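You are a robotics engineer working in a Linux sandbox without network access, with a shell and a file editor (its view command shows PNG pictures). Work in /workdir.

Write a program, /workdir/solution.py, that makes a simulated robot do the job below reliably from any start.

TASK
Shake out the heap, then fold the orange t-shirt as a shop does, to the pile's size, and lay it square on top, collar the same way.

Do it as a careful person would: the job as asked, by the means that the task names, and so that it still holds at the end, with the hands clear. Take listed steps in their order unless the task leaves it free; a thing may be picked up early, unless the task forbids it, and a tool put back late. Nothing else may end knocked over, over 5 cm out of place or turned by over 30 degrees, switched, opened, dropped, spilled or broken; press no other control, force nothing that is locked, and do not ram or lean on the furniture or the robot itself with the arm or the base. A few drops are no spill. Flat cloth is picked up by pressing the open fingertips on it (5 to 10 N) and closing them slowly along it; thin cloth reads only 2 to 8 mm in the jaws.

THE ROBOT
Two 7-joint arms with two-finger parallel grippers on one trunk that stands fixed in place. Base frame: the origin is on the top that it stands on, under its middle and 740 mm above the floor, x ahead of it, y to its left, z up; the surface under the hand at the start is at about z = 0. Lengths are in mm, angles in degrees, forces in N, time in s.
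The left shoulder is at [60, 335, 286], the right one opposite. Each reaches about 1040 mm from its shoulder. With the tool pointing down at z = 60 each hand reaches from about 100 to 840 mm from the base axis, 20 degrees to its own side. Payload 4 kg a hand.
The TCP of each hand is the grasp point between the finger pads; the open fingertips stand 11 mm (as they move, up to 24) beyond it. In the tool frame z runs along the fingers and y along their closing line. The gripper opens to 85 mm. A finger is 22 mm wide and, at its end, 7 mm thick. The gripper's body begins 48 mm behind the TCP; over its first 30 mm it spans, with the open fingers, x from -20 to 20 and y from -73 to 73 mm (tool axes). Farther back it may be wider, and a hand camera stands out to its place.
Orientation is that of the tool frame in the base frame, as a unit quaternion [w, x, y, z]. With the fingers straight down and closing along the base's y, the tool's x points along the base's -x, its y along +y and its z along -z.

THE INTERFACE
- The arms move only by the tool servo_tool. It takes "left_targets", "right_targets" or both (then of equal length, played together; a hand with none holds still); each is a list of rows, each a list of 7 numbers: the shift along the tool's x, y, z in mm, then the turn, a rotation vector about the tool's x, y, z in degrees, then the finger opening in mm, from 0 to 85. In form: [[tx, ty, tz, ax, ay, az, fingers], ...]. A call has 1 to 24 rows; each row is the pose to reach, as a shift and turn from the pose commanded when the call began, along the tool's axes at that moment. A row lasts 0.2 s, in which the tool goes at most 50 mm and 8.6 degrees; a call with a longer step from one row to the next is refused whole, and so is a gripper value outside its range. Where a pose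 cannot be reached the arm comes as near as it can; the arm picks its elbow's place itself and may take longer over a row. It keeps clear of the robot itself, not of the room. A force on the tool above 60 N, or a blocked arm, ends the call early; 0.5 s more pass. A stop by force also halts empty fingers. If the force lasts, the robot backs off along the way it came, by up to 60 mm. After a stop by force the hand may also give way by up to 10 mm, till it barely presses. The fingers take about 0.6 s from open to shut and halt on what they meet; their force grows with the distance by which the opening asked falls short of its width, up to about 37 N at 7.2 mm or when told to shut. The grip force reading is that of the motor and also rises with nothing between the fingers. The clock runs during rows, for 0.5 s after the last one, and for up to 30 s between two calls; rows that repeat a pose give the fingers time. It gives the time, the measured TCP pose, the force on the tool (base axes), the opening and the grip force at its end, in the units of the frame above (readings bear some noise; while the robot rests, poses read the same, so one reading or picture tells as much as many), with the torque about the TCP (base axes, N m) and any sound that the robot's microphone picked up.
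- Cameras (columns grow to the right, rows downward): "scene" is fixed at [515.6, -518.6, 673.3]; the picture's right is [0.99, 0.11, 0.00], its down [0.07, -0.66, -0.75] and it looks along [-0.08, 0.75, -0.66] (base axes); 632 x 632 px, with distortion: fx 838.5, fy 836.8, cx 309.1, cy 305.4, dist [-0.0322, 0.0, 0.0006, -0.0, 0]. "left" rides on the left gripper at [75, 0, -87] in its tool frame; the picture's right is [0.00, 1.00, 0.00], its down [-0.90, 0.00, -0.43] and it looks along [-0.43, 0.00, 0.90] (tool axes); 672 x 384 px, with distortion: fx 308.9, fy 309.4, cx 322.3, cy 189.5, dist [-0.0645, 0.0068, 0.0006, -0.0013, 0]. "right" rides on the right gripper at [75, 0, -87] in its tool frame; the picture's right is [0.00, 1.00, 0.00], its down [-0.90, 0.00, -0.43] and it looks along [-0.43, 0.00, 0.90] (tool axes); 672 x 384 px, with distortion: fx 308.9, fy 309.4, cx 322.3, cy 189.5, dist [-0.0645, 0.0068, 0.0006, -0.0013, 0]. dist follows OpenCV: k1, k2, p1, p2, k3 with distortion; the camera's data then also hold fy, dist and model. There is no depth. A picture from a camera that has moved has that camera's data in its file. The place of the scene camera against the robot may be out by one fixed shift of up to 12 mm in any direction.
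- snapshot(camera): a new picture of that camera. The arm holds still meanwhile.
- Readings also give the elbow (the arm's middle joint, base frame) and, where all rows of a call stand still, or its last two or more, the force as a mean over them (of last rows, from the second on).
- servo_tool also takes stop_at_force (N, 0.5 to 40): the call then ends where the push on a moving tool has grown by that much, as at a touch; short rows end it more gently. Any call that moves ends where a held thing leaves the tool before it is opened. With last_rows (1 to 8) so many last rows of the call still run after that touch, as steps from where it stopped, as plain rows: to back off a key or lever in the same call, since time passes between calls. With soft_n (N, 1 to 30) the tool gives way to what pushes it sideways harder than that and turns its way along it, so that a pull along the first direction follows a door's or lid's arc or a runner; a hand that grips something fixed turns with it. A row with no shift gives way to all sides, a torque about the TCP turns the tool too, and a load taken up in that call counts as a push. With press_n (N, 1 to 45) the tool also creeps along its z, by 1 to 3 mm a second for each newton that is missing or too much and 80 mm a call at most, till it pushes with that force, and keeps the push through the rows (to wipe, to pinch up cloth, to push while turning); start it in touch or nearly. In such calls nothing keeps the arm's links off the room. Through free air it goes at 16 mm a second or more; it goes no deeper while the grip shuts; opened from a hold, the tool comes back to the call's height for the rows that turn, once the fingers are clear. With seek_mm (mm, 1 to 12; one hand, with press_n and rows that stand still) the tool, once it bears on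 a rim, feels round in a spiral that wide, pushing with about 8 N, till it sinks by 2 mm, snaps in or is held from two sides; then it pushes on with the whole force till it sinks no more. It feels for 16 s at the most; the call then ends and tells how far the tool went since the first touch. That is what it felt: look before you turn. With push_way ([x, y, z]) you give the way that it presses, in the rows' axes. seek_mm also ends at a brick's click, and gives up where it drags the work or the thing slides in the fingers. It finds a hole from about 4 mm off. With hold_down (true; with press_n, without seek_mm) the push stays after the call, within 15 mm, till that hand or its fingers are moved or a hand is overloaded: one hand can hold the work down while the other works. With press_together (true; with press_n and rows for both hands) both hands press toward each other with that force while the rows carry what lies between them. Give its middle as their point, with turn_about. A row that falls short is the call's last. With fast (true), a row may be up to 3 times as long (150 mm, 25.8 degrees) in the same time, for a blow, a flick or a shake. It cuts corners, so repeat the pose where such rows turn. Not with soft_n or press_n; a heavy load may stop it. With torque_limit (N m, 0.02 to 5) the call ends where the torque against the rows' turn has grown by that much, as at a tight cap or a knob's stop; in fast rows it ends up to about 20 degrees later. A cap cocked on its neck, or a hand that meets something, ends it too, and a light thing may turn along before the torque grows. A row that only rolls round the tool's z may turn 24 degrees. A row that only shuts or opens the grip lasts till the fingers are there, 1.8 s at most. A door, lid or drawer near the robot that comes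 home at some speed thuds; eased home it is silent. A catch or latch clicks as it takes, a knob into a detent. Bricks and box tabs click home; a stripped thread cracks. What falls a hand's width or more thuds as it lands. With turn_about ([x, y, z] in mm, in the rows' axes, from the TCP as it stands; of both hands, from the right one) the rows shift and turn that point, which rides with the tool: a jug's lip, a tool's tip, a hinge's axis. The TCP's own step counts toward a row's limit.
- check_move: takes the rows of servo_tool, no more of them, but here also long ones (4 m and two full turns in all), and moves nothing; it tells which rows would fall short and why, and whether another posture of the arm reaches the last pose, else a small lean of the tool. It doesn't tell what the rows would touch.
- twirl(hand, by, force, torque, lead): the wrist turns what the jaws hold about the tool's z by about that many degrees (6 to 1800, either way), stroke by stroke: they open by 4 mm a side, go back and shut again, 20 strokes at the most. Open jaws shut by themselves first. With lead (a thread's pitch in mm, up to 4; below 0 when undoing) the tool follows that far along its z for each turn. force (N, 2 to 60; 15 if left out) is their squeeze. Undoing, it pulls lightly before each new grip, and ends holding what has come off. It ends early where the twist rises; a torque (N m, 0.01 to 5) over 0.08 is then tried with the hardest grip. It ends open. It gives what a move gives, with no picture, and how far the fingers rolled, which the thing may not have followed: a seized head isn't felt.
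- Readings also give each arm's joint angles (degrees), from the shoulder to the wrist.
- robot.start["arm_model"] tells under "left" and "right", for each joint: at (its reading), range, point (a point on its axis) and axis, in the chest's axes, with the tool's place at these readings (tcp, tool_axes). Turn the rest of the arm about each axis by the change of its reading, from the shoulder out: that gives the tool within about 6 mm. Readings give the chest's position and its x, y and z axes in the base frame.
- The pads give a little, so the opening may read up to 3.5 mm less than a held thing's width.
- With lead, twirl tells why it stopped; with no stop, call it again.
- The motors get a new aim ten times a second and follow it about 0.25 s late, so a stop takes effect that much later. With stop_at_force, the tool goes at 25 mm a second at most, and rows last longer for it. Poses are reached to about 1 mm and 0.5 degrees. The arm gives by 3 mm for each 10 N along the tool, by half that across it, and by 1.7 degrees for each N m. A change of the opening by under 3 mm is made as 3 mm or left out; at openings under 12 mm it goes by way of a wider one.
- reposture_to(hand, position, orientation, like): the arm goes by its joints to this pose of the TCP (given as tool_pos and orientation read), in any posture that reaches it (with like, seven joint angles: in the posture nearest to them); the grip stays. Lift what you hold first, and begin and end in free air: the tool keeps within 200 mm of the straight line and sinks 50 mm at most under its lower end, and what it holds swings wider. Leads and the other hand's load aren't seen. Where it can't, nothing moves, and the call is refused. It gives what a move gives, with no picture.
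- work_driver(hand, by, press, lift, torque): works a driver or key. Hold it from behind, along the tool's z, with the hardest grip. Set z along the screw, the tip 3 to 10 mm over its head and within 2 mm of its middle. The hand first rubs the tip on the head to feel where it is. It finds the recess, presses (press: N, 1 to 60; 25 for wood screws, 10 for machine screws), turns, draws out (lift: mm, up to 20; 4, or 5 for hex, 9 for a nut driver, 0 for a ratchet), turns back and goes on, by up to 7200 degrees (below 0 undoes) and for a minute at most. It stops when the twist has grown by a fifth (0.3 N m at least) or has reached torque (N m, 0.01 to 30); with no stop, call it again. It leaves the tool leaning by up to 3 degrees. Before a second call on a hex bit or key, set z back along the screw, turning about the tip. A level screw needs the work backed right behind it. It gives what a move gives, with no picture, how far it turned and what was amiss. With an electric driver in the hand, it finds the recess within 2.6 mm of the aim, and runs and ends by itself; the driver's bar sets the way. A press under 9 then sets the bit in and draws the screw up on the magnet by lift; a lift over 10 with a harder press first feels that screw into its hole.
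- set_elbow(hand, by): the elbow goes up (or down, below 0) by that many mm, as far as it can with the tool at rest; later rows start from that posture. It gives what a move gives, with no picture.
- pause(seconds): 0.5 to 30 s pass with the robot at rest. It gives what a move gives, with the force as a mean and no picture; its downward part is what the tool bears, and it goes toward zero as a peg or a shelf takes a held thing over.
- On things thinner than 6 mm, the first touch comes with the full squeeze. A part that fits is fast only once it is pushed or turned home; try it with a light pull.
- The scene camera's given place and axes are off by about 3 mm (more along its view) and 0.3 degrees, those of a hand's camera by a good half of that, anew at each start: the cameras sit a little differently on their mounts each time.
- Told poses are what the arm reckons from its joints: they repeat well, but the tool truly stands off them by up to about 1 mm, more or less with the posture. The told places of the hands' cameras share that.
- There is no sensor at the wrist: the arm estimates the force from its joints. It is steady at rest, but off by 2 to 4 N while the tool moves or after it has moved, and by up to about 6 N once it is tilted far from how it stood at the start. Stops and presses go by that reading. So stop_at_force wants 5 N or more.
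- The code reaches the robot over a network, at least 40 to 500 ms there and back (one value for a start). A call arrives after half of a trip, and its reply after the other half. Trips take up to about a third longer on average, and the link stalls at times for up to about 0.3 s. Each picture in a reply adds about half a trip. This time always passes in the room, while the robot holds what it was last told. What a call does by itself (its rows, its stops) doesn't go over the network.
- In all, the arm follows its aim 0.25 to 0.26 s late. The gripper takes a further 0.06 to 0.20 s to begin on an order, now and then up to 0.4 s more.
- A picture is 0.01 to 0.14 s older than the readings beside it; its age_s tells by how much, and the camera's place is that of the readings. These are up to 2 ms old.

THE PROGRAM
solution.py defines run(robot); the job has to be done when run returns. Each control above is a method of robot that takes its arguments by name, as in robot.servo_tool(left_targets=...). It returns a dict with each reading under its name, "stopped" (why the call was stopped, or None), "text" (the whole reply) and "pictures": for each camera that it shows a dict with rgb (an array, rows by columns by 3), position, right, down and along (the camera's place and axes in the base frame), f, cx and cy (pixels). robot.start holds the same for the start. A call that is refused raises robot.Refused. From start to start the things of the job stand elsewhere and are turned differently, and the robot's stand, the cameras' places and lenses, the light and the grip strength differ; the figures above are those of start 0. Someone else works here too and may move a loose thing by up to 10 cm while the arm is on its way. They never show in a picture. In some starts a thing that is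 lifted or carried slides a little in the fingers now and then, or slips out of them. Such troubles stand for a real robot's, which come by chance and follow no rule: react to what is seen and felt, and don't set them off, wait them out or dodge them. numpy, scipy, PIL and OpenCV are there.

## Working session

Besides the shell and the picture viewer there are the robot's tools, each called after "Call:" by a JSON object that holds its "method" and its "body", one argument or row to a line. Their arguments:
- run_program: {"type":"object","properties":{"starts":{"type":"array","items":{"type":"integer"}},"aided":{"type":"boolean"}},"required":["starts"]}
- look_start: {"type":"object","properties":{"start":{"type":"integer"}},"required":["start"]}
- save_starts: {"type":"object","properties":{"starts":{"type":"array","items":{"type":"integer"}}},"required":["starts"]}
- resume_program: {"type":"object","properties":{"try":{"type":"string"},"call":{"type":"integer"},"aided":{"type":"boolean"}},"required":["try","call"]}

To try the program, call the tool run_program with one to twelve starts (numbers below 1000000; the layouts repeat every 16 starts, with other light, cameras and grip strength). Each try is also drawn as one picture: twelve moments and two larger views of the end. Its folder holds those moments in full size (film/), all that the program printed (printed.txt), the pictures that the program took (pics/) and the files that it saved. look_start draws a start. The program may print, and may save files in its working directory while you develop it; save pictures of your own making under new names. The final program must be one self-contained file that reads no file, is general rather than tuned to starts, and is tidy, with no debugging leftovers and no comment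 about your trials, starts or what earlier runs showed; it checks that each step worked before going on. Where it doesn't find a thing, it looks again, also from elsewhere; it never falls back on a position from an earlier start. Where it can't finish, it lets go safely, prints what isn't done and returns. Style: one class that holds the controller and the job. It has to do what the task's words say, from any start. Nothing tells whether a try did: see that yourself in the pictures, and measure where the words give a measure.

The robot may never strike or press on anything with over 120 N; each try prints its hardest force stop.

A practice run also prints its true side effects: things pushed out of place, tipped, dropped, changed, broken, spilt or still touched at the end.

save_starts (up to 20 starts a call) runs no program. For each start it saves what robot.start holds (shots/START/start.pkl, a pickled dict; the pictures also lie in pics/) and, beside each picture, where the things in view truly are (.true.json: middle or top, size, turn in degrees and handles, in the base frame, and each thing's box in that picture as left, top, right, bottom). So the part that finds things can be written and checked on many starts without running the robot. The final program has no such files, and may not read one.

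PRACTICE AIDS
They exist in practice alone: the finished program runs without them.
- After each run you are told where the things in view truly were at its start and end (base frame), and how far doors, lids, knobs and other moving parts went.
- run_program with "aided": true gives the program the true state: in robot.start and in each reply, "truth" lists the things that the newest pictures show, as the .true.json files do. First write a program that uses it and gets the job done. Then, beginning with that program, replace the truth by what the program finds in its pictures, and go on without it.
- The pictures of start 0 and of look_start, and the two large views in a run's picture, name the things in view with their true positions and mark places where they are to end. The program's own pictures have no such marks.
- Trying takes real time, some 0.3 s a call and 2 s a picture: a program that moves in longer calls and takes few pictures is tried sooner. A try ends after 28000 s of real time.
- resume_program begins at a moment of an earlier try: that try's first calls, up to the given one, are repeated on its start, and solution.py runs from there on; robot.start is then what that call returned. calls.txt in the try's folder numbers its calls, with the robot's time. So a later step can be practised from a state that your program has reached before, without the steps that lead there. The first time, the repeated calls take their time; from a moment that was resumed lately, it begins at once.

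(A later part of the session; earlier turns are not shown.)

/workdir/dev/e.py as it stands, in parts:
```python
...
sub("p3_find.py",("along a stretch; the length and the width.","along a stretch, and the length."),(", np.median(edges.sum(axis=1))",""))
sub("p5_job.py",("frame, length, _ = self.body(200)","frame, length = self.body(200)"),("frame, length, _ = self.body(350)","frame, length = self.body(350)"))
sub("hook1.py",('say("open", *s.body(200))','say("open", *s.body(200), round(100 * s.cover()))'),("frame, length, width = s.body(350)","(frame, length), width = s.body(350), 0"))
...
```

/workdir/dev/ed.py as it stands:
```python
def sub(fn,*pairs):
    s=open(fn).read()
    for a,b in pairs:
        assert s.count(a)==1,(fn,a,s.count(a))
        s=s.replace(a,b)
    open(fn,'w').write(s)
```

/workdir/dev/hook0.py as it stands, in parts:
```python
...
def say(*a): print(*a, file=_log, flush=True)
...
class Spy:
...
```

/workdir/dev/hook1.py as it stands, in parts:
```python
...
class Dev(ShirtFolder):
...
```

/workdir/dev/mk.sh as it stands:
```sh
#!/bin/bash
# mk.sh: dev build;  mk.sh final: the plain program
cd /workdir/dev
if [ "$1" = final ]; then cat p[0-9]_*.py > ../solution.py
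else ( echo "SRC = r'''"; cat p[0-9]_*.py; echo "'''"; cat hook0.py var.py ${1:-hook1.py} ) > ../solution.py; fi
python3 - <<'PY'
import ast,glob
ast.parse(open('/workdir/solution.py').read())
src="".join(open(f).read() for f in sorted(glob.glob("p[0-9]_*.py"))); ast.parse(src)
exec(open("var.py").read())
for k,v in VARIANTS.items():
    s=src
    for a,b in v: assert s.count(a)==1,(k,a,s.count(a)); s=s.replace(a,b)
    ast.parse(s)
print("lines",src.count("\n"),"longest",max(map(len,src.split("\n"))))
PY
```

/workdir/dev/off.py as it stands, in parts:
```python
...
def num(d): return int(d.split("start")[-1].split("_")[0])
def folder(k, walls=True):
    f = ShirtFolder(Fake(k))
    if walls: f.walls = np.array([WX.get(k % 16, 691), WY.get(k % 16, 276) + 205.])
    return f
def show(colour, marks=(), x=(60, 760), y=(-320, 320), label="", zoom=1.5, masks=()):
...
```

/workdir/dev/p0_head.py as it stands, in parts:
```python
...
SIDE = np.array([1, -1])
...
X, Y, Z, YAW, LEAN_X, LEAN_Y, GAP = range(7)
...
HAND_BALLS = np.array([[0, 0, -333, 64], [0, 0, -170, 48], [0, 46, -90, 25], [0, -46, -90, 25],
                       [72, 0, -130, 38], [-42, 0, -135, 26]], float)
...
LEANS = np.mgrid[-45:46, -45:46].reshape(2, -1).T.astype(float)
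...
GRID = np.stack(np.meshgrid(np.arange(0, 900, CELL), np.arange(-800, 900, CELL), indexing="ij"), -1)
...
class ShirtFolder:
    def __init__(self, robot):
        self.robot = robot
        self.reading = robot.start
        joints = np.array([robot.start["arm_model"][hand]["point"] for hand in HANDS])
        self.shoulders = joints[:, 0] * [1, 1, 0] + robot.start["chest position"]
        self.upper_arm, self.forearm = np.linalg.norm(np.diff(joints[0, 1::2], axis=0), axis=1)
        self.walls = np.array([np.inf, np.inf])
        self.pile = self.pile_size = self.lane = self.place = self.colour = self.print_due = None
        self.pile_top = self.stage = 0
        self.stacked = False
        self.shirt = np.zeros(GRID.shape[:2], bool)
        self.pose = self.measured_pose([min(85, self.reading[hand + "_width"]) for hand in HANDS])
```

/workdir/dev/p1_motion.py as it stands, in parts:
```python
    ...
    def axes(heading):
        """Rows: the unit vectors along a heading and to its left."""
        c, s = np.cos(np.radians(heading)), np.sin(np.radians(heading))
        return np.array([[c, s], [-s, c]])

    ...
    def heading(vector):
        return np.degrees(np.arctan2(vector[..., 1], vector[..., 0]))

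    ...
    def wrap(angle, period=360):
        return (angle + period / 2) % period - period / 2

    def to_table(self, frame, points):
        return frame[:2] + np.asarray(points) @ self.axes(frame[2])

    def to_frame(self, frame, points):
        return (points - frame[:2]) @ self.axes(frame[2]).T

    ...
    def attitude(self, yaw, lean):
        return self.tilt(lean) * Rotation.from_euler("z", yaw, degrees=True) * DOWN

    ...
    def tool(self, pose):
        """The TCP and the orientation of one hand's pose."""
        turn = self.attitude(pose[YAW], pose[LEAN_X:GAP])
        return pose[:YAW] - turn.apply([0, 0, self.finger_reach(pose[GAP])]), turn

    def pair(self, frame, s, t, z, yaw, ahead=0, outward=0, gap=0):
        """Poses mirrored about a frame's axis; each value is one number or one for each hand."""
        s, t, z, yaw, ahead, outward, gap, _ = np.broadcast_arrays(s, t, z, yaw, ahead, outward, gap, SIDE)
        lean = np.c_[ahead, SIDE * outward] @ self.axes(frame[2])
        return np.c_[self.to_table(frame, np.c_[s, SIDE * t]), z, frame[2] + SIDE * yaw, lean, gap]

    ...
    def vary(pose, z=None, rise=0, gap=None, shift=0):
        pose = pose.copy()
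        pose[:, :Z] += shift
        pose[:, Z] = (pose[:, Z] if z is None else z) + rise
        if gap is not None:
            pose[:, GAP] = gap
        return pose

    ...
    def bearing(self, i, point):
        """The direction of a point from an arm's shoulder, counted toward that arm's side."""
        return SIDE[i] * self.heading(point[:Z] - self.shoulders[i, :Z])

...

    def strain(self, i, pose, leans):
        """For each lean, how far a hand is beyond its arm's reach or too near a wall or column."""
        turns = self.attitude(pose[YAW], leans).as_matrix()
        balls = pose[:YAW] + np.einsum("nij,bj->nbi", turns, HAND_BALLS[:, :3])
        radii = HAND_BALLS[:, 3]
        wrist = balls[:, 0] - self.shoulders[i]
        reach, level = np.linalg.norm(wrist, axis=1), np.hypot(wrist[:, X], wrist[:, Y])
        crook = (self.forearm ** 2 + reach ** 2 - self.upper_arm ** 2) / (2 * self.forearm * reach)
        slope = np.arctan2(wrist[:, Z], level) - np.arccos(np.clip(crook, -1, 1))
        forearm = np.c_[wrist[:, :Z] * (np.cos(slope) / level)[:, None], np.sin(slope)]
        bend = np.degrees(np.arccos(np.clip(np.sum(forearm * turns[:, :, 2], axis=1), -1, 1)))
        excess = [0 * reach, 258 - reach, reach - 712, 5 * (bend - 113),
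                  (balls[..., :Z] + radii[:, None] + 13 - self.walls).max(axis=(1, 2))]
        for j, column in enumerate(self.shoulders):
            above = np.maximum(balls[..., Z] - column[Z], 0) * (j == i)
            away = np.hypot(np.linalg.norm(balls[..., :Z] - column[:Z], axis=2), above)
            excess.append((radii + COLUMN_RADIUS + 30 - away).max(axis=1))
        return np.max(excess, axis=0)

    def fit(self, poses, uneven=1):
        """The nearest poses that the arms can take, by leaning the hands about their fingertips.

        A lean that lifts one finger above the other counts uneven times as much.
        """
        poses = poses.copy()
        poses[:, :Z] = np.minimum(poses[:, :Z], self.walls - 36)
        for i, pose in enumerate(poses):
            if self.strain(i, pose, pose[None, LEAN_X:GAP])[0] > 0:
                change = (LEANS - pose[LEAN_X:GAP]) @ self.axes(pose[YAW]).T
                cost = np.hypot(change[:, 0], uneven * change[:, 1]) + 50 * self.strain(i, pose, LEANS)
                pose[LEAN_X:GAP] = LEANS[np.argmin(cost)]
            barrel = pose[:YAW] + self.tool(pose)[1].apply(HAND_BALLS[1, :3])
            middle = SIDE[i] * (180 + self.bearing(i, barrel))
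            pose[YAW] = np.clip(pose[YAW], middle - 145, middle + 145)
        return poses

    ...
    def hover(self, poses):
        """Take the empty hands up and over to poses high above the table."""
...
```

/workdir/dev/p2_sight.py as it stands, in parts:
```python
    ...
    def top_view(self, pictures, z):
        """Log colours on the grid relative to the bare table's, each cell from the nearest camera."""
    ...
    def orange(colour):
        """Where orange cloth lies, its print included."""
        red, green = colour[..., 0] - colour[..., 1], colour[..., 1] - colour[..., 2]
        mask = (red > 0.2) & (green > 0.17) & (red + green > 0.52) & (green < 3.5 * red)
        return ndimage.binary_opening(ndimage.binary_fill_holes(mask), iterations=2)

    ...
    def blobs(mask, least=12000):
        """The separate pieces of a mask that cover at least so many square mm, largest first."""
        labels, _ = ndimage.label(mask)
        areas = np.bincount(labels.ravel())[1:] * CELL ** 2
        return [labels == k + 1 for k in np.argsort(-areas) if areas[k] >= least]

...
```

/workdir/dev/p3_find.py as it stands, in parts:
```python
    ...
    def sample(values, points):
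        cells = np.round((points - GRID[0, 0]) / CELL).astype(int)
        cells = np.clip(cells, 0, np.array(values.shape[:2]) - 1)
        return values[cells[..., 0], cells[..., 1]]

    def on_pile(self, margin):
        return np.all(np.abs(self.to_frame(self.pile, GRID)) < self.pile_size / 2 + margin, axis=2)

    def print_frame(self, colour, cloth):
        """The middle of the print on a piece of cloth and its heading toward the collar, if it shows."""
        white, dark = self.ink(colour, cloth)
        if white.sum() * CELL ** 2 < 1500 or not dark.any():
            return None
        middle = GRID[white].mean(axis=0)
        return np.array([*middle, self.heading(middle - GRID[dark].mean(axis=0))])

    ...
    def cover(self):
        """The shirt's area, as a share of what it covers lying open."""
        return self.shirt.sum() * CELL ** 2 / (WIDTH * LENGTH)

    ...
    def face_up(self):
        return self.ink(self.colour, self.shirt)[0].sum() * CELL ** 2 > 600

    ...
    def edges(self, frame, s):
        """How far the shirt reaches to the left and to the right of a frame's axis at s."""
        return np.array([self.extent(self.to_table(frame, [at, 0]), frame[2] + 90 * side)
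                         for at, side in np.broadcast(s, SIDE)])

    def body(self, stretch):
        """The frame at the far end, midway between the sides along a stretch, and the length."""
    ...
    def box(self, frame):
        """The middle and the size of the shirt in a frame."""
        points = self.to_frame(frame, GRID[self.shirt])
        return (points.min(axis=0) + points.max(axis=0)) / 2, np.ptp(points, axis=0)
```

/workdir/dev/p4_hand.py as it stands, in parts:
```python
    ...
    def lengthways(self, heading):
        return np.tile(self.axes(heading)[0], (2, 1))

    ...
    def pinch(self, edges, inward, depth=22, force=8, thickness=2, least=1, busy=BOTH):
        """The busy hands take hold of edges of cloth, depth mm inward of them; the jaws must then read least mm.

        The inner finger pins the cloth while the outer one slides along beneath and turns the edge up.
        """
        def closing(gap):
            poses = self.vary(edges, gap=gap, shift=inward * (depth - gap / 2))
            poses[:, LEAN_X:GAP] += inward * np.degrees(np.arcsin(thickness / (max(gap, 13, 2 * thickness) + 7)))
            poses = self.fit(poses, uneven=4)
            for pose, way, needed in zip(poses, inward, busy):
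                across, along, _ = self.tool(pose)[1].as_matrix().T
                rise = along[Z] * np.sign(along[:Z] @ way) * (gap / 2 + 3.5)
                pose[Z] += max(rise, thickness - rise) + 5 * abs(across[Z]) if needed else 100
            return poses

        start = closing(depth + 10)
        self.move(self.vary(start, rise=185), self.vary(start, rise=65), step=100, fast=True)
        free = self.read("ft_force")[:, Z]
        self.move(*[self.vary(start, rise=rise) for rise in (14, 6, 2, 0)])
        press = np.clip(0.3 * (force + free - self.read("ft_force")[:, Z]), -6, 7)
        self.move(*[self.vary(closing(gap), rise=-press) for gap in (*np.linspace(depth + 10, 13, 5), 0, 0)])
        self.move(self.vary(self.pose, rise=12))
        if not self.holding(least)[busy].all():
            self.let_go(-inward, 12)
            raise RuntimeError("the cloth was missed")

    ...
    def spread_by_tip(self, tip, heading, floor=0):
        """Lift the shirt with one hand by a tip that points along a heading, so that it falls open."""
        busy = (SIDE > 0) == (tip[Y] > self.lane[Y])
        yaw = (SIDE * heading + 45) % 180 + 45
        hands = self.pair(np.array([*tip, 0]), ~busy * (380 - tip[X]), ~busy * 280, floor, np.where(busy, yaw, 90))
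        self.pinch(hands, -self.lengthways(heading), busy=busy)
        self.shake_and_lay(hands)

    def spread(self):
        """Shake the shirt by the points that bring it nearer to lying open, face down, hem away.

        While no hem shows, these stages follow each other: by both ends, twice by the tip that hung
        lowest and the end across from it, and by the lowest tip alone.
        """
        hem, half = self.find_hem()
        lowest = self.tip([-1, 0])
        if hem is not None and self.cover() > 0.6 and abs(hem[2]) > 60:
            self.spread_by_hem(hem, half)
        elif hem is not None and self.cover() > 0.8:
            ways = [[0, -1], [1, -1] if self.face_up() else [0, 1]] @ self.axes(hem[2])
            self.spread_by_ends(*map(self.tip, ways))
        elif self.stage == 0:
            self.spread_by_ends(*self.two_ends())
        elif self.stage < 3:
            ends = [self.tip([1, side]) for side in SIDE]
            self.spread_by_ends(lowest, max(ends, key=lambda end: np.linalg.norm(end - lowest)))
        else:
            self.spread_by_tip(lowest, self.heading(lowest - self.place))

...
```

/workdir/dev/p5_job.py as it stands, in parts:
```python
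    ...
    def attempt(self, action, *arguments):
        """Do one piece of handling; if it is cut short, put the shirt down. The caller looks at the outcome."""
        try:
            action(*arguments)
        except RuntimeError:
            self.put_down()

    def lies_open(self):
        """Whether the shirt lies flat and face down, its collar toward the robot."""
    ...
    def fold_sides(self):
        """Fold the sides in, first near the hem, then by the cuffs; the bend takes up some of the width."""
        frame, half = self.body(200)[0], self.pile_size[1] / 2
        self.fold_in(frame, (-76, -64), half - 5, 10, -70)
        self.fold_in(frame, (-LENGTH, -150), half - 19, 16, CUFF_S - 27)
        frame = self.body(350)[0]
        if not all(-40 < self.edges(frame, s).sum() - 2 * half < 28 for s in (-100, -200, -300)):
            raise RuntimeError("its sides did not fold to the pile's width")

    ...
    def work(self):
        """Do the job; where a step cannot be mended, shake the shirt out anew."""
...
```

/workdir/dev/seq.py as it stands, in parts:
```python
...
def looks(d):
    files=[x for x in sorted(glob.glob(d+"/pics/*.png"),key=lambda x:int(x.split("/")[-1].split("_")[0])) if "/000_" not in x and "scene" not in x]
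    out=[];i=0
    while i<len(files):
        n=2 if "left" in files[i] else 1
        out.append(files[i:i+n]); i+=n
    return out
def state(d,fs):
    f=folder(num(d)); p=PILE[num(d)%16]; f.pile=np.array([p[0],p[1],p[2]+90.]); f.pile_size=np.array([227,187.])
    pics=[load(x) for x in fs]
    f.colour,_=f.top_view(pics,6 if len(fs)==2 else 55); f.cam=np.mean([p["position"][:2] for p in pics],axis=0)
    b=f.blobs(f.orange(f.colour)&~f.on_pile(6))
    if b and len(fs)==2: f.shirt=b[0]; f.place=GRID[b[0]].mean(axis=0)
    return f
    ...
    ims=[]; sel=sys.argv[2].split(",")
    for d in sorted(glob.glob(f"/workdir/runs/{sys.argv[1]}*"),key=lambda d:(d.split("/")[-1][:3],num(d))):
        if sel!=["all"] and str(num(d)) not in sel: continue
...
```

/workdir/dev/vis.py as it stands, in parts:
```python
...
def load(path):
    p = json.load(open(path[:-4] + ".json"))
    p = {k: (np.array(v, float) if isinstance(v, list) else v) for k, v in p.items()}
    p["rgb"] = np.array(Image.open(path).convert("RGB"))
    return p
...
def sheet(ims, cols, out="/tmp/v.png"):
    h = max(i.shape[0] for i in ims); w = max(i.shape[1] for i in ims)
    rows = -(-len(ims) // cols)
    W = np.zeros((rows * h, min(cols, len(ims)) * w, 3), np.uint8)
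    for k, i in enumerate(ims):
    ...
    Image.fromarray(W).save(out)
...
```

```bash
cd /workdir/dev; cat > fin.py <<'EOF'
"""fin.py RUN: open shirt, strip, packet and end of each plain try, with measures"""
from seq import *
ims=[]
sel=sys.argv[2].split(",") if len(sys.argv)>2 else None
for d in sorted(glob.glob(f"/workdir/runs/{sys.argv[1]}*"),key=lambda d:(d.split("/")[-1][:3],num(d))):
    if sel and str(num(d)) not in sel: continue
    L=looks(d)
    if len(L[-1])==2: print(num(d),"no end view"); continue
    S=[state(d,fs) for fs in L]
    op=[f for f,fs in zip(S,L) if len(fs)==2 and f.shirt.any() and f.cover()>0.9]
    strip=[f for f,fs in zip(S,L) if len(fs)==2 and f.shirt.any() and not f.face_up()][-1]; fr,ln=strip.body(350)
    f=S[-2]; f.colour,_=f.top_view([load(x) for x in L[-2]],12); f.shirt=f.blobs(f.orange(f.colour)&~f.on_pile(6))[0]
    mid,size=f.box(fr); (_,(a,b),_)=cv2.minAreaRect(GRID[f.shirt].astype(np.float32))
    g=S[-1]; m=[x for x in g.blobs(g.orange(g.colour)) if g.sample(x,g.pile[:2])][0]; q=g.to_frame(g.pile,GRID[m]); mk=g.print_frame(g.colour,m)
    print(num(d),f"looks {len(L)} strip",[round(strip.edges(fr,-s).sum()) for s in (20,100,200,300,360)],f"packet {size[0]+2:.0f}x{size[1]+2:.0f} fill {f.shirt.sum()*4/(a+2)/(b+2):.2f} over {mid[0]+size[0]/2:.0f} | end s {q[:,0].min():.0f}..{q[:,0].max():.0f} t {q[:,1].min():.0f}..{q[:,1].max():.0f} print turn {g.wrap(mk[2]-g.pile[2]):.0f}")
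    w=lambda f,hx,hy,z,c=None,marks=(): show(f.colour,marks,x=((f.place if c is None else c)[0]+np.array([-hx,hx])),y=((f.place if c is None else c)[1]+np.array([-hy,hy])),zoom=z,label=str(num(d)))
    row=[w(op[-1],250,250,1.05),w(strip,250,120,1.05),w(f,135,125,1.944),w(g,160,160,1.64,g.pile,[g.to_table(g.pile,np.array([[1,1],[1,-1],[-1,-1],[-1,1]])*[114.5,94.5])])]
    h=min(r.shape[0] for r in row); ims.append(np.hstack([r[:h] for r in row]))
sheet(ims,2)
EOF
python fin.py 027
```

```text
203 looks 11 strip [166, 176, 178, 170, 162] packet 218x192 fill 0.90 over 17 | end s -105..116 t -94..100 print turn -2
204 looks 13 strip [175, 181, 183, 177, 171] packet 221x197 fill 0.88 over 21 | end s -104..116 t -96..96 print turn -5
205 looks 12 strip [168, 176, 174, 168, 166] packet 224x201 fill 0.91 over 22 | end s -102..120 t -99..107 print turn 0
206 looks 11 strip [172, 180, 184, 178, 168] packet 221x198 fill 0.89 over 19 | end s -106..112 t -92..103 print turn -2
207 looks 11 strip [178, 182, 180, 170, 162] packet 225x205 fill 0.92 over 23 | end s -103..121 t -104..99 print turn -4
208 looks 12 strip [170, 178, 184, 176, 166] packet 218x198 fill 0.91 over 16 | end s -104..116 t -105..101 print turn -1
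209 looks 13 strip [170, 184, 188, 178, 166] packet 221x195 fill 0.88 over 20 | end s -104..117 t -99..99 print turn -2
210 looks 12 strip [164, 174, 174, 164, 154] packet 220x192 fill 0.87 over 24 | end s -101..127 t -91..104 print turn -3
215 looks 11 strip [170, 180, 176, 174, 168] packet 222x200 fill 0.91 over 18 | end s -113..107 t -98..99 print turn -4
216 no end view
217 looks 12 strip [156, 170, 180, 170, 162] packet 224x194 fill 0.89 over 27 | end s -103..123 t -93..112 print turn -7
218 looks 12 strip [164, 176, 176, 176, 164] packet 222x192 fill 0.92 over 24 | end s -103..119 t -95..102 print turn -1
```

View /tmp/v.png

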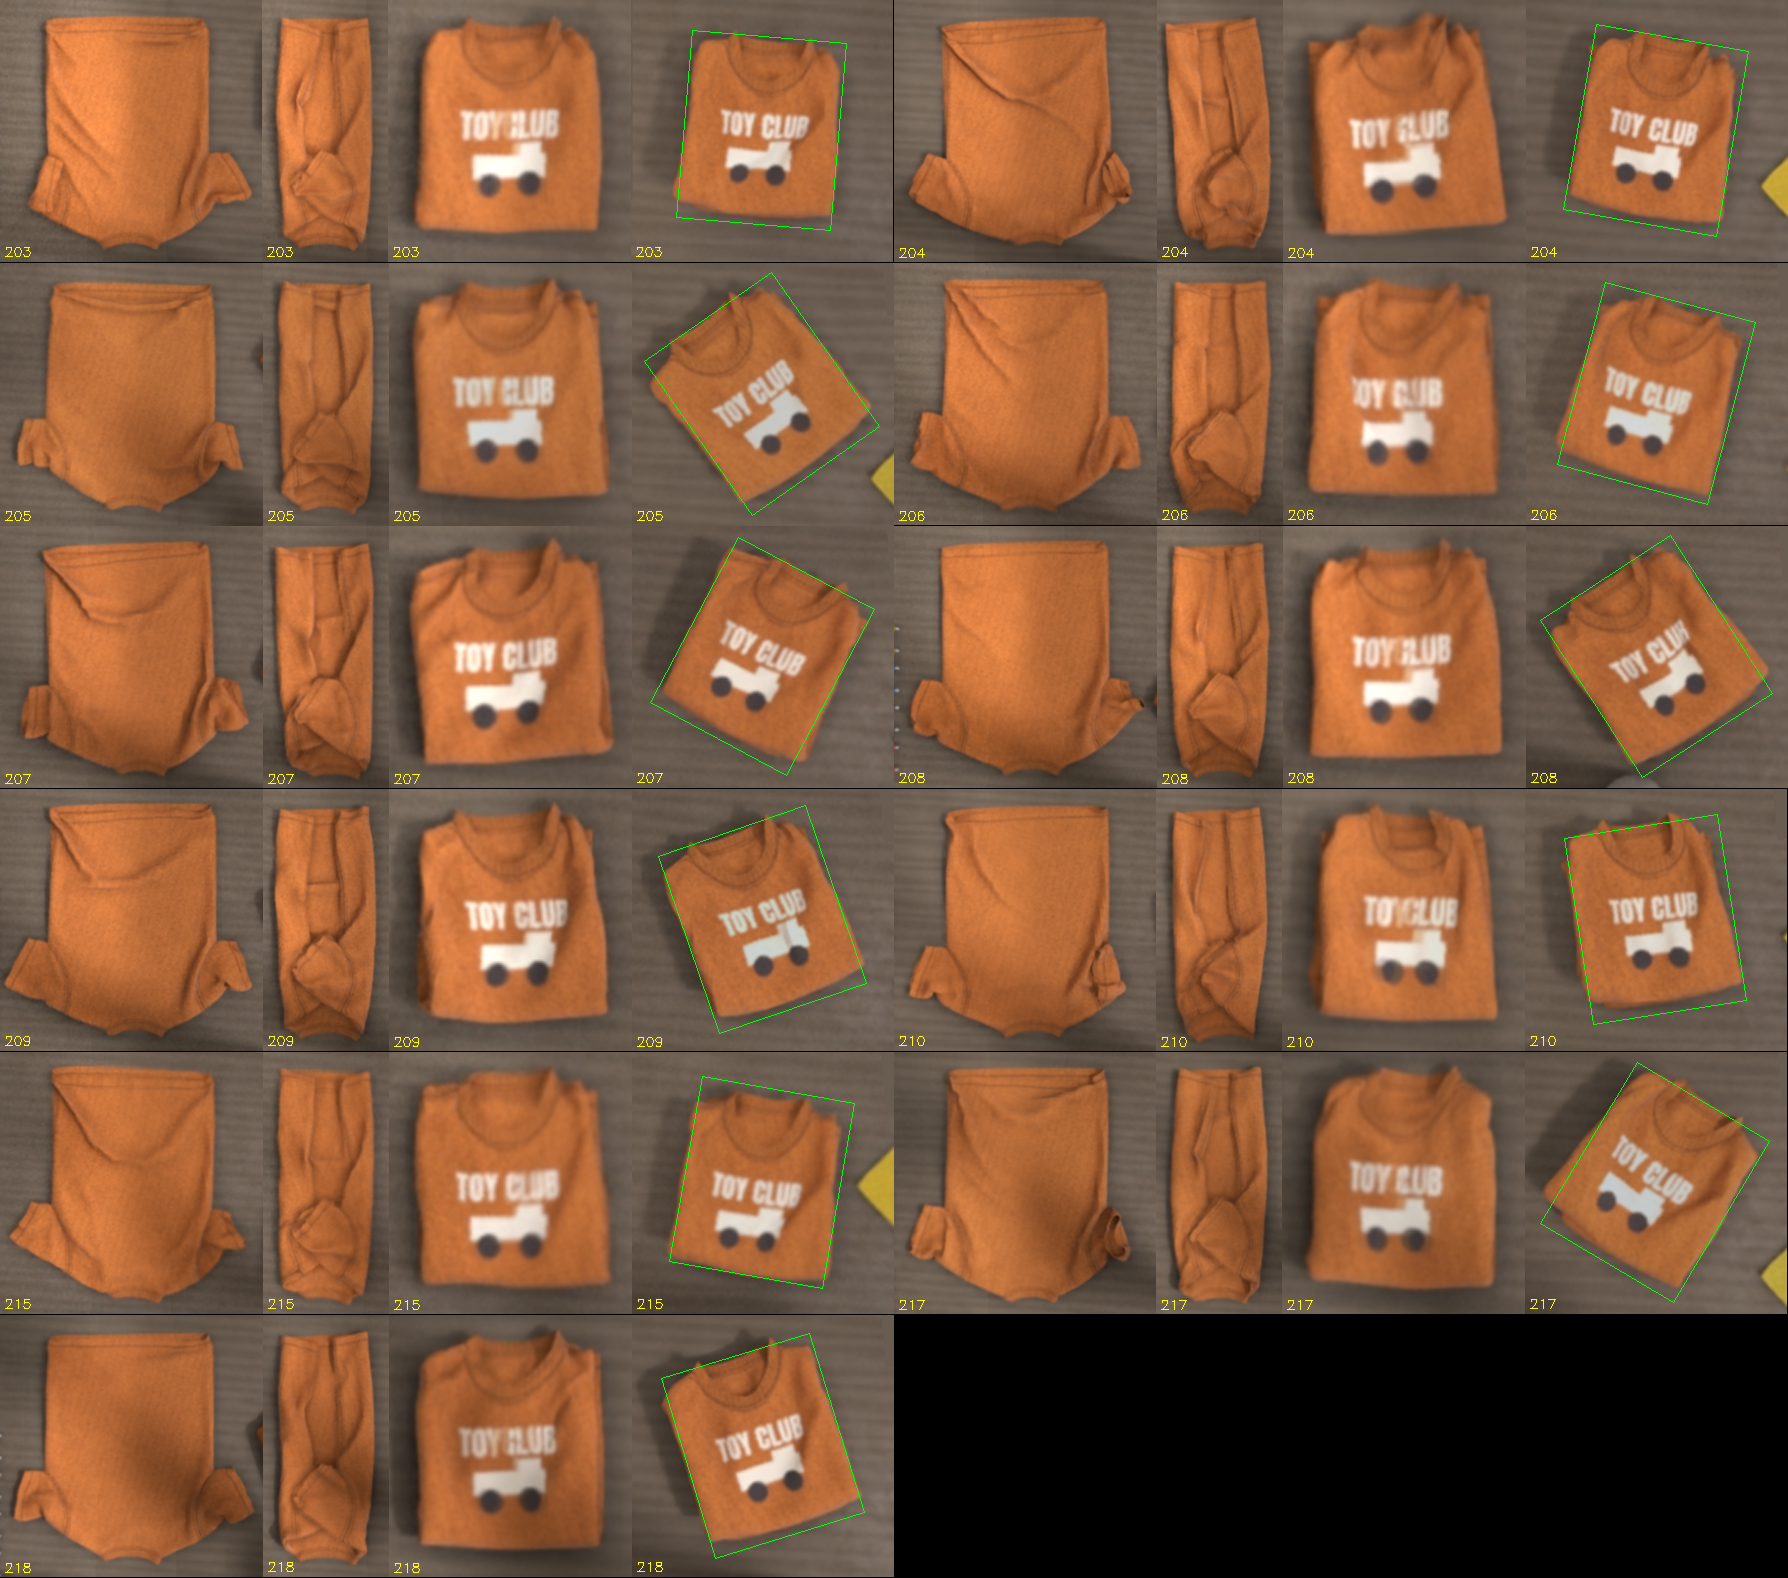

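```bash
cd /workdir/dev; cat ed.py; cat > a.py <<'EOF'
from ed import sub
sub("p1_motion.py",'''    def strain(self, i, pose, leans):
        """For each lean, how far a hand is beyond its arm's reach or too near a wall or column."""
        turns = self.attitude(pose[YAW], leans).as_matrix()
        balls = pose[:YAW] + np.einsum("nij,bj->nbi", turns, HAND_BALLS[:, :3])
''','''    def balls(self, pose):
        return pose[:YAW] + self.tool(pose)[1].apply(HAND_BALLS[:, :3])

    def strain(self, i, poses, leans):
        """For each lean, how far a hand is out of reach or too near a wall, a column or the other hand."""
        turns = self.attitude(poses[i, YAW], leans).as_matrix()
        balls = poses[i, :YAW] + np.einsum("nij,bj->nbi", turns, HAND_BALLS[:, :3])
''')
sub("p1_motion.py",'''        excess = [0 * reach, 258 - reach, reach - 712, 5 * (bend - 113),
''','''        apart = np.linalg.norm(balls[:, 0, :Z] - self.balls(poses[1 - i])[0, :Z], axis=1)
        excess = [0 * reach, 258 - reach, reach - 712, 5 * (bend - 113), 2 * radii[0] + 12 - apart,
''')
sub("p1_motion.py","if self.strain(i, pose, pose[None","if self.strain(i, poses, pose[None")
sub("p1_motion.py","self.strain(i, pose, LEANS)","self.strain(i, poses, LEANS)")
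sub("p1_motion.py",'''            barrel = pose[:YAW] + self.tool(pose)[1].apply(HAND_BALLS[1, :3])
            middle = SIDE[i] * (180 + self.bearing(i, barrel))
''','''            middle = SIDE[i] * (180 + self.bearing(i, self.balls(pose)[1]))
''')
sub("p5_job.py","half - 5, 10, -70","half - 4, 10, -70")
sub("p5_job.py","half - 19, 16,","half - 18, 16,")
EOF
python a.py; cat > t_col.py <<'EOF'
from off import *
f=folder(8); f.walls=np.array([596.,690])
for x in (195,215,235,255,275,295):
    row=[]
    for y in range(260,400,15):
        e=f.pair(np.array([x,y-134,0.]),0,134,0,90); L=[]
        for gap in (32,22,0):
            p=f.vary(e,gap=gap,shift=np.array([[1,0],[1,0]])*(22-gap/2)); p[:,LEAN_X]+=np.degrees(np.arcsin(2/(max(gap,13)+7)))
            L.append(f.fit(p,4)[0,LEAN_X:GAP].round().astype(int))
        row.append(f"{y}:{L[0][0]},{L[0][1]}>{L[1][1]}>{L[2][0]},{L[2][1]}")
    print(x,*row)
EOF
python t_col.py; cat dry.py
```

```text
def sub(fn,*pairs):
    s=open(fn).read()
    for a,b in pairs:
        assert s.count(a)==1,(fn,a,s.count(a))
        s=s.replace(a,b)
    open(fn,'w').write(s)
195 260:3,28>27>4,27 275:1,30>31>4,30 290:1,33>33>4,33 305:1,36>36>4,36 320:1,39>39>3,38 335:0,-39>-40>3,-39 350:1,-37>-37>4,-37 365:1,-34>-34>4,-34 380:1,-31>-31>4,-31 395:3,-29>-28>4,-28
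215 260:1,24>25>5,25 275:1,27>28>5,28 290:1,30>30>5,31 305:1,33>33>4,33 320:1,36>36>4,36 335:1,-37>-37>4,-37 350:1,-34>-34>4,-34 365:1,-31>-31>5,-32 380:1,-28>-28>5,-29 395:1,-25>-26>5,-26
235 260:2,22>22>4,21 275:1,24>24>4,24 290:1,27>27>4,27 305:1,30>30>4,30 320:1,33>33>4,33 335:1,-34>-34>4,-34 350:1,-31>-31>4,-31 365:1,-28>-28>4,-28 380:1,-25>-25>4,-25 395:2,-23>-23>4,-22
255 260:2,18>17>4,17 275:2,21>21>4,20 290:1,23>23>4,23 305:1,26>26>4,26 320:1,29>29>4,29 335:1,-30>-30>4,-30 350:1,-27>-27>4,-27 365:1,-24>-24>4,-24 380:2,-22>-22>4,-21 395:2,-19>-18>4,-18
275 260:1,12>12>4,12 275:1,15>15>4,15 290:2,19>18>4,18 305:2,22>19>3,19 320:0,22>22>3,22 335:0,-23>-23>3,-23 350:0,-20>-20>3,-20 365:2,-20>-19>3,-17 380:2,-17>-16>4,-16 395:1,-13>-13>4,-13
295 260:2,7>8>5,8 275:2,10>10>4,8 290:1,10>11>4,11 305:1,13>14>3,11 320:0,13>14>3,14 335:0,-14>-15>3,-15 350:1,-14>-12>3,-12 365:1,-11>-12>4,-12 380:2,-11>-11>4,-9 395:2,-8>-9>5,-9
from off import *
import time, traceback
np.set_printoptions(precision=1, suppress=True, legacy="1.25")
say = print; SRC = src; VARIANTS = {}; START = 0
exec(open("/workdir/dev/hook1.py").read().split("def run")[0])
rundir = sys.argv[1]
class Dry(Fake):
    def __init__(s):
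        Fake.__init__(s, num(rundir)); s.t = 0
        P = [x for x in sorted(glob.glob(f"/workdir/runs/{rundir}/pics/*.png")) if "/000_" not in x and "scene" not in x]
        S = [l for l in open(f"/workdir/runs/{rundir}/log.txt") if " snap " in l]
        P = [p for p, l in zip(P, S) if "turn_flaps" not in l]
        s.pics = P
    def snapshot(s, camera): return {"pictures": {camera: load(s.pics.pop(0))}}
    def reposture_to(s, **k): return s.start
    def servo_tool(s, left_targets, right_targets, fast=False, **k):
        for rows in (left_targets, right_targets):
            r = np.vstack([np.zeros(7), rows]); R = Rotation.from_rotvec(r[:, 3:6], degrees=True)
            assert np.linalg.norm(np.diff(r[:, :3], axis=0), axis=1).max() <= 50 * (3 if fast else 1)
            assert np.degrees((R[:-1].inv() * R[1:]).magnitude()).max() <= 8.6 * (3 if fast else 1)
        s.t += 0.2 * len(rows) + 0.7
        return dict(s.start, left_width=max(7, left_targets[-1][6]), right_width=max(7, right_targets[-1][6]))
d = Dry(); f = Dev(d); t = time.time()
f.work(); print("sim", d.t, "cpu", time.time() - t)
f.spread_by_tip(np.array([250., 100]), 170); f.spread_by_tip(np.array([450., -350]), 10, 45); print(f.pose)Traceback (most recent call last):
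  File "/workdir/dev/a.py", line 2, in <module>
    sub("p1_motion.py",'''    def strain(self, i, pose, leans):
    ~~~^^^^^^^^^^^^^^^^^^^^^^^^^^^^^^^^^^^^^^^^^^^^^^^^^^^^^^^^
            """For each lean, how far a hand is beyond its arm's reach or too near a wall or column."""
            ^^^^^^^^^^^^^^^^^^^^^^^^^^^^^^^^^^^^^^^^^^^^^^^^^^^^^^^^^^^^^^^^^^^^^^^^^^^^^^^^^^^^^^^^^^^
    ...<8 lines>...
            balls = poses[i, :YAW] + np.einsum("nij,bj->nbi", turns, HAND_BALLS[:, :3])
            ^^^^^^^^^^^^^^^^^^^^^^^^^^^^^^^^^^^^^^^^^^^^^^^^^^^^^^^^^^^^^^^^^^^^^^^^^^^
    ''')
    ^^^^
  File "/workdir/dev/ed.py", line 3, in sub
    for a,b in pairs:
        ^^^
ValueError: too many values to unpack (expected 2)
```

```bash
cd /workdir/dev; cat > a.py <<'EOF'
from ed import sub
sub("p1_motion.py",('''    def strain(self, i, pose, leans):
        """For each lean, how far a hand is beyond its arm's reach or too near a wall or column."""
        turns = self.attitude(pose[YAW], leans).as_matrix()
        balls = pose[:YAW] + np.einsum("nij,bj->nbi", turns, HAND_BALLS[:, :3])
''','''    def balls(self, pose):
        return pose[:YAW] + self.tool(pose)[1].apply(HAND_BALLS[:, :3])

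    def strain(self, i, poses, leans):
        """For each lean, how far a hand is beyond its arm's reach or too near a wall or column.

        Nearness to the other hand counts little, as that hand gives way in its turn.
        """
        turns = self.attitude(poses[i, YAW], leans).as_matrix()
        balls = poses[i, :YAW] + np.einsum("nij,bj->nbi", turns, HAND_BALLS[:, :3])
'''),('''        excess = [0 * reach, 258 - reach, reach - 712, 5 * (bend - 113),
''','''        apart = np.linalg.norm(balls[:, 0, :Z] - self.balls(poses[1 - i])[0, :Z], axis=1)
        excess = [0 * reach, 258 - reach, reach - 712, 5 * (bend - 113), (2 * radii[0] + 12 - apart) / 200,
'''),("if self.strain(i, pose, pose[None","if self.strain(i, poses, pose[None"),
("self.strain(i, pose, LEANS)","self.strain(i, poses, LEANS)"),
('''            barrel = pose[:YAW] + self.tool(pose)[1].apply(HAND_BALLS[1, :3])
            middle = SIDE[i] * (180 + self.bearing(i, barrel))
''','''            middle = SIDE[i] * (180 + self.bearing(i, self.balls(pose)[1]))
'''))
sub("p0_head.py",("self.pile_top = self.stage = 0","self.pile_top = self.stage = self.mishaps = 0"))
sub("p4_hand.py",('''            poses[:, LEAN_X:GAP] += inward * np.degrees(np.arcsin(thickness / (max(gap, 13, 2 * thickness) + 7)))
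''','''            cant = np.degrees(np.arcsin(thickness / (max(gap, 13, 2 * thickness) + 7)))
            poses[:, LEAN_X:GAP] = leans + inward * cant
'''),('''        start = closing(depth + 10)
''','''        leans = self.fit(self.vary(edges, shift=inward * depth), uneven=4)[:, LEAN_X:GAP]
        start = closing(depth + 10)
'''),('''        lowest and the end across from it, and by the lowest tip alone.
''','''        lowest and the end across from it, and by the lowest tip alone. Where a grip keeps
        failing, the shirt is lifted by one tip after another round its outline instead.
'''),('''        if hem is not None and self.cover() > 0.6''','''        if self.mishaps > 1:
            tip = self.tip(self.axes(100 * self.mishaps)[0])
            self.spread_by_tip(tip, self.heading(tip - self.place))
        elif hem is not None and self.cover() > 0.6'''))
sub("p5_job.py",("half - 5, 10, -70","half - 4, 10, -70"),("half - 19, 16,","half - 18, 16,"),
('''            action(*arguments)
        except RuntimeError:
''','''            action(*arguments)
            self.mishaps = 0
        except RuntimeError:
            self.mishaps += 1
'''))
EOF
python a.py; cat > t_col.py <<'EOF'
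from off import *
f=folder(8); f.walls=np.array([596.,690])
for x in (195,215,235,255,275,295):
    row=[]
    for y in range(260,380,15):
        e=f.pair(np.array([x,y-134,0.]),0,134,0,90); L=[]; inw=np.array([[1,0],[1,0]])
        le=f.fit(f.vary(e,shift=inw*22),4)[:,LEAN_X:GAP]
        for gap in (32,22,0):
            p=f.vary(e,gap=gap,shift=inw*(22-gap/2)); p[:,LEAN_X:GAP]=le+inw*np.degrees(np.arcsin(2/(max(gap,13)+7)))
            q=f.fit(p,4); L.append(q[:,LEAN_X:GAP].round().astype(int))
        row.append(f"{y}:{L[0][0,0]},{L[0][0,1]}>{L[1][0,1]}>{L[2][0,0]},{L[2][0,1]}/{L[0][1,1]}")
    print(x,*row)
EOF
python t_col.py; python dry.py 026_start201 2>&1 | tail -22; cat hook_res.py
```

```text
195 260:0,26>27>4,27/3 275:-2,28>28>1,28/4 290:-3,30>30>0,30/6 305:-6,30>30>-3,30/5 320:1,-43>-43>3,-42/0 335:1,-40>-40>3,-39/0 350:1,-37>-37>4,-37/0 365:1,-34>-34>4,-34/0
215 260:1,24>25>5,25/1 275:-1,26>26>2,26/3 290:0,29>29>2,29/5 305:-3,30>30>0,30/6 320:0,-40>-40>2,-39/0 335:0,-37>-37>2,-36/0 350:0,-34>-34>2,-33/0 365:0,-31>-31>2,-30/0
235 260:2,22>22>4,21/0 275:1,24>24>4,24/1 290:1,27>27>4,27/4 305:-1,28>28>2,28/4 320:-3,28>28>0,28/4 335:-1,-32>-32>2,-32/0 350:-1,-29>-29>2,-29/0 365:2,-29>-29>4,-28/0
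255 260:1,17>17>4,17/0 275:1,20>20>4,20/0 290:0,22>22>3,22/0 305:-1,23>23>2,23/0 320:-1,26>26>2,26/3 335:0,-29>-29>3,-29/0 350:0,-26>-26>3,-26/0 365:0,-23>-23>3,-23/0
275 260:2,14>14>5,14/0 275:1,15>15>4,15/0 290:1,18>18>3,16/0 305:-1,17>17>2,17/0 320:-1,20>20>2,20/0 335:-3,-16>-16>0,-16/0 350:-1,-18>-18>2,-18/0 365:1,-19>-19>3,-17/0
295 260:2,7>8>5,8/0 275:2,10>10>4,8/0 290:1,10>11>4,11/0 305:1,13>14>3,11/0 320:0,13>14>3,14/0 335:0,-14>-15>3,-15/0 350:1,-14>-12>3,-12/0 365:1,-11>-12>4,-12/0
survey [692. 686.] [ 392.2 -211.2  -30.1] [225.7 185.4] 39.33249413599178 [626. 185.   0.]
hem None 0 False 28288 0
hem [355.  191.  177.3] 149.164338901763 False 95740 1
sleeves [-322.3 -324.6] [-12.3  -9.8]
open [627.3 180.1  -1.2] 440.44659446048814 107
flap [-69.8 -69.5] [154.5 153.6]
flap [-69.8 -70.8] [92.5 89.6]
flap [-287. -288.] [226.2 218.1]
flap [-222.1 -217.7] [85.5 84.5]
strip [630.6 182.1  -1.1] 437.7218565075586 0 [[90.0, 91.0], [90.0, 88.0], [86.0, 84.0], [82.0, 82.0], [79.0, 79.0]]
packet [541.5 181.3  -1.1] [223.4 192.8] [-89.1  -2.6] [520.7 188.5  -0.6]
final 8.329182724914801 [ 5.7 -6.6] -3.2385937083000726
DONE
sim 136.4 cpu 9.812855243682861
tip (array([250., 100.]), 170)
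tip (array([ 450., -350.]), 10, 45)
[[605. 325.  81.  90.   0.   0.  26.]
 [656.  45.  81. -80.  28.   1.  26.]]
exec(compile(SRC, "sol", "exec"))
def run(robot):
    np.set_printoptions(precision=1, suppress=True, legacy="1.25")
    try:
        f = ShirtFolder(Spy(robot)); f.walls = np.array([691., 481.]); f.pile_top = 40
        if START == 143:
            f.look_at_pile(np.array([384., -376])); f.look(np.array([350., 0]))
        else:
            f.pose[:, GAP] = 0; f.put_down(); f.look(np.array([350., 0]))
    except Exception: say(traceback.format_exc()[-900:])
```

```bash
cd /workdir/dev; cat > a.py <<'EOF'
from ed import sub
sub("p4_hand.py",('''            cant = np.degrees(np.arcsin(thickness / (max(gap, 13, 2 * thickness) + 7)))
            poses[:, LEAN_X:GAP] = leans + inward * cant
''','''            poses[:, LEAN_X:GAP] += inward * np.degrees(np.arcsin(thickness / (max(gap, 13, 2 * thickness) + 7)))
'''),('''        leans = self.fit(self.vary(edges, shift=inward * depth), uneven=4)[:, LEAN_X:GAP]
''','''        # Half of any lean that is needed, taken in advance, keeps it to one side throughout.
        edges = (edges + self.fit(edges, uneven=8)) / 2
'''))
EOF
python a.py; cat > t_col.py <<'EOF'
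from off import *
f=folder(8); f.walls=np.array([596.,690])
for x in (195,215,235,255,275,295):
    row=[]
    for y in range(260,380,15):
        e=f.pair(np.array([x,y-134,0.]),0,134,0,90); L=[]; inw=np.array([[1,0],[1,0]])
        e=(e+f.fit(e,8))/2
        for gap in (32,22,0):
            p=f.vary(e,gap=gap,shift=inw*(22-gap/2)); p[:,LEAN_X:GAP]+=inw*np.degrees(np.arcsin(2/(max(gap,13)+7)))
            q=f.fit(p,4); L.append(q[:,LEAN_X:GAP].round().astype(int))
        row.append(f"{y}:{L[0][0,0]},{L[0][0,1]}>{L[1][0,1]}>{L[2][0,0]},{L[2][0,1]}/{L[0][1,1]}")
    print(x,*row)
EOF
python t_col.py
cat > hook_r.py <<'EOF'
exec(open_hook1) if False else None
EOF
( sed '/^def run/,$d' hook1.py; cat <<'EOF'
def run(robot):
    np.set_printoptions(precision=1, suppress=True, legacy="1.25")
    f = Dev(Spy(robot))
    f.walls = np.array([596., 690]); f.pile = np.array([311, -150, -20.]); f.pile_size = np.array([226., 187]); f.pile_top = 38
    f.lane = np.array([530, 213., 0]); f.place = np.array([415., 212])
    class Enough(Exception): pass
    move = f.move
    def short(*g, **k):
        if len(g) == 4:
            move(f.vary(g[0], rise=12)); raise Enough
        move(*g, **k)
    f.move = short
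    for x, y in ((200, 270), (200, 300), (200, 322), (225, 312), (250, 320), (215, 380)):
        say("probe", x, y)
        try: f.pinch(f.pair(np.array([x, y - 134, 0.]), 0, 134, 0, 90), f.lengthways(0))
        except Enough: pass
        except RuntimeError as e: say("FAIL", e)
        try: f.hover(f.pair(np.array([420, 212, 0]), 0, 150, 450, 90, outward=-10, gap=85))
        except RuntimeError as e: say("FAIL hover", e)
    f.move = move
    globals()["ROUNDS"] = 1; globals()["SPREADS"] = 4
    try: f.work()
    except Exception: say(traceback.format_exc()[-600:])
EOF
) > hook_r.py; bash mk.sh hook_r.py
```

```text
195 260:0,26>27>4,27/3 275:0,29>29>4,30/5 290:0,32>32>3,32/8 305:0,35>35>3,35/11 320:3,-44>-44>6,-44/0 335:3,-41>-41>6,-41/0 350:3,-38>-38>6,-38/0 365:1,-34>-34>4,-34/0
215 260:1,24>25>5,25/1 275:1,27>27>5,28/4 290:1,30>30>4,30/6 305:2,-44>-44>4,-43/0 320:2,-41>-41>4,-40/0 335:2,-38>-38>5,-38/0 350:2,-35>-35>5,-35/0 365:2,-32>-32>5,-32/0
235 260:2,22>22>5,22/0 275:0,23>23>3,23/0 290:0,26>26>3,26/3 305:0,29>29>3,29/5 320:1,-37>-37>4,-37/0 335:1,-34>-34>4,-34/0 350:2,-32>-32>5,-32/0 365:2,-29>-29>5,-29/0
255 260:2,18>19>5,19/0 275:2,21>21>4,20/0 290:1,23>23>4,23/0 305:-1,23>23>2,23/0 320:1,-33>-33>4,-33/0 335:2,-31>-31>5,-31/0 350:2,-28>-28>5,-28/0 365:2,-25>-25>5,-25/0
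275 260:2,14>14>5,14/0 275:2,16>17>5,17/0 290:2,19>18>4,18/0 305:2,22>21>4,21/0 320:0,22>22>3,22/0 335:2,-26>-26>4,-25/0 350:2,-23>-23>4,-22/0 365:2,-20>-19>4,-19/0
295 260:2,7>8>5,8/0 275:2,10>10>5,11/0 290:2,13>13>5,13/0 305:1,13>16>5,16/0 320:1,16>17>4,17/0 335:1,-17>-18>3,-15/0 350:1,-14>-15>4,-15/0 365:2,-14>-14>5,-14/0
lines 839 longest 115
```

Call:
{"method": "resume_program", "body": {
  "try": "027_start216",
  "call": 28
}}

```text
start 216: the program ran to its end; ended at 234 s after 65 calls; force stops 0; side effects: none; picture: runs/029_start216/film.png
truly, at the start (base frame, mm): orange t-shirt middle [470.0, 251.0, 32.0], its own corners (two of the hem, then the upper outer ends) [[393.0, 229.0, 1.0], [463.0, 253.0, 1.0], [540.0, 165.0, 1.0], [399.0, 314.0, 1.0]], the middle of its top edge [557.0, 247.0, 5.0], 20% lying open; yellow plug middle [336.0, 476.0, 6.0], turned -179.0 degrees; yellow plug middle [294.0, 476.0, 6.0], turned -1.0 degrees; blue plug middle [261.0, 476.0, 6.0], turned -179.0 degrees; yellow lead middle [315.0, 558.0, 3.0]; blue plug middle [219.0, 476.0, 6.0], turned -1.0 degrees; folded orange t-shirt middle [310.0, -152.0, 31.0], turned -110.0 degrees; blue lead middle [240.0, 558.0, 3.0]; folded orange t-shirt middle [319.0, -149.0, 10.0], turned -113.0 degrees
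truly, at the end (base frame, mm): orange t-shirt middle [290.0, 211.0, 18.0], its own corners (two of the hem, then the upper outer ends) [[317.0, 136.0, 1.0], [554.0, 189.0, 11.0], [262.0, 130.0, 1.0], [110.0, 328.0, 1.0]], the middle of its top edge [203.0, 175.0, 3.0], 38% lying open
The shirt is not shaken out, folded or stacked: it did not come to lie open.
```

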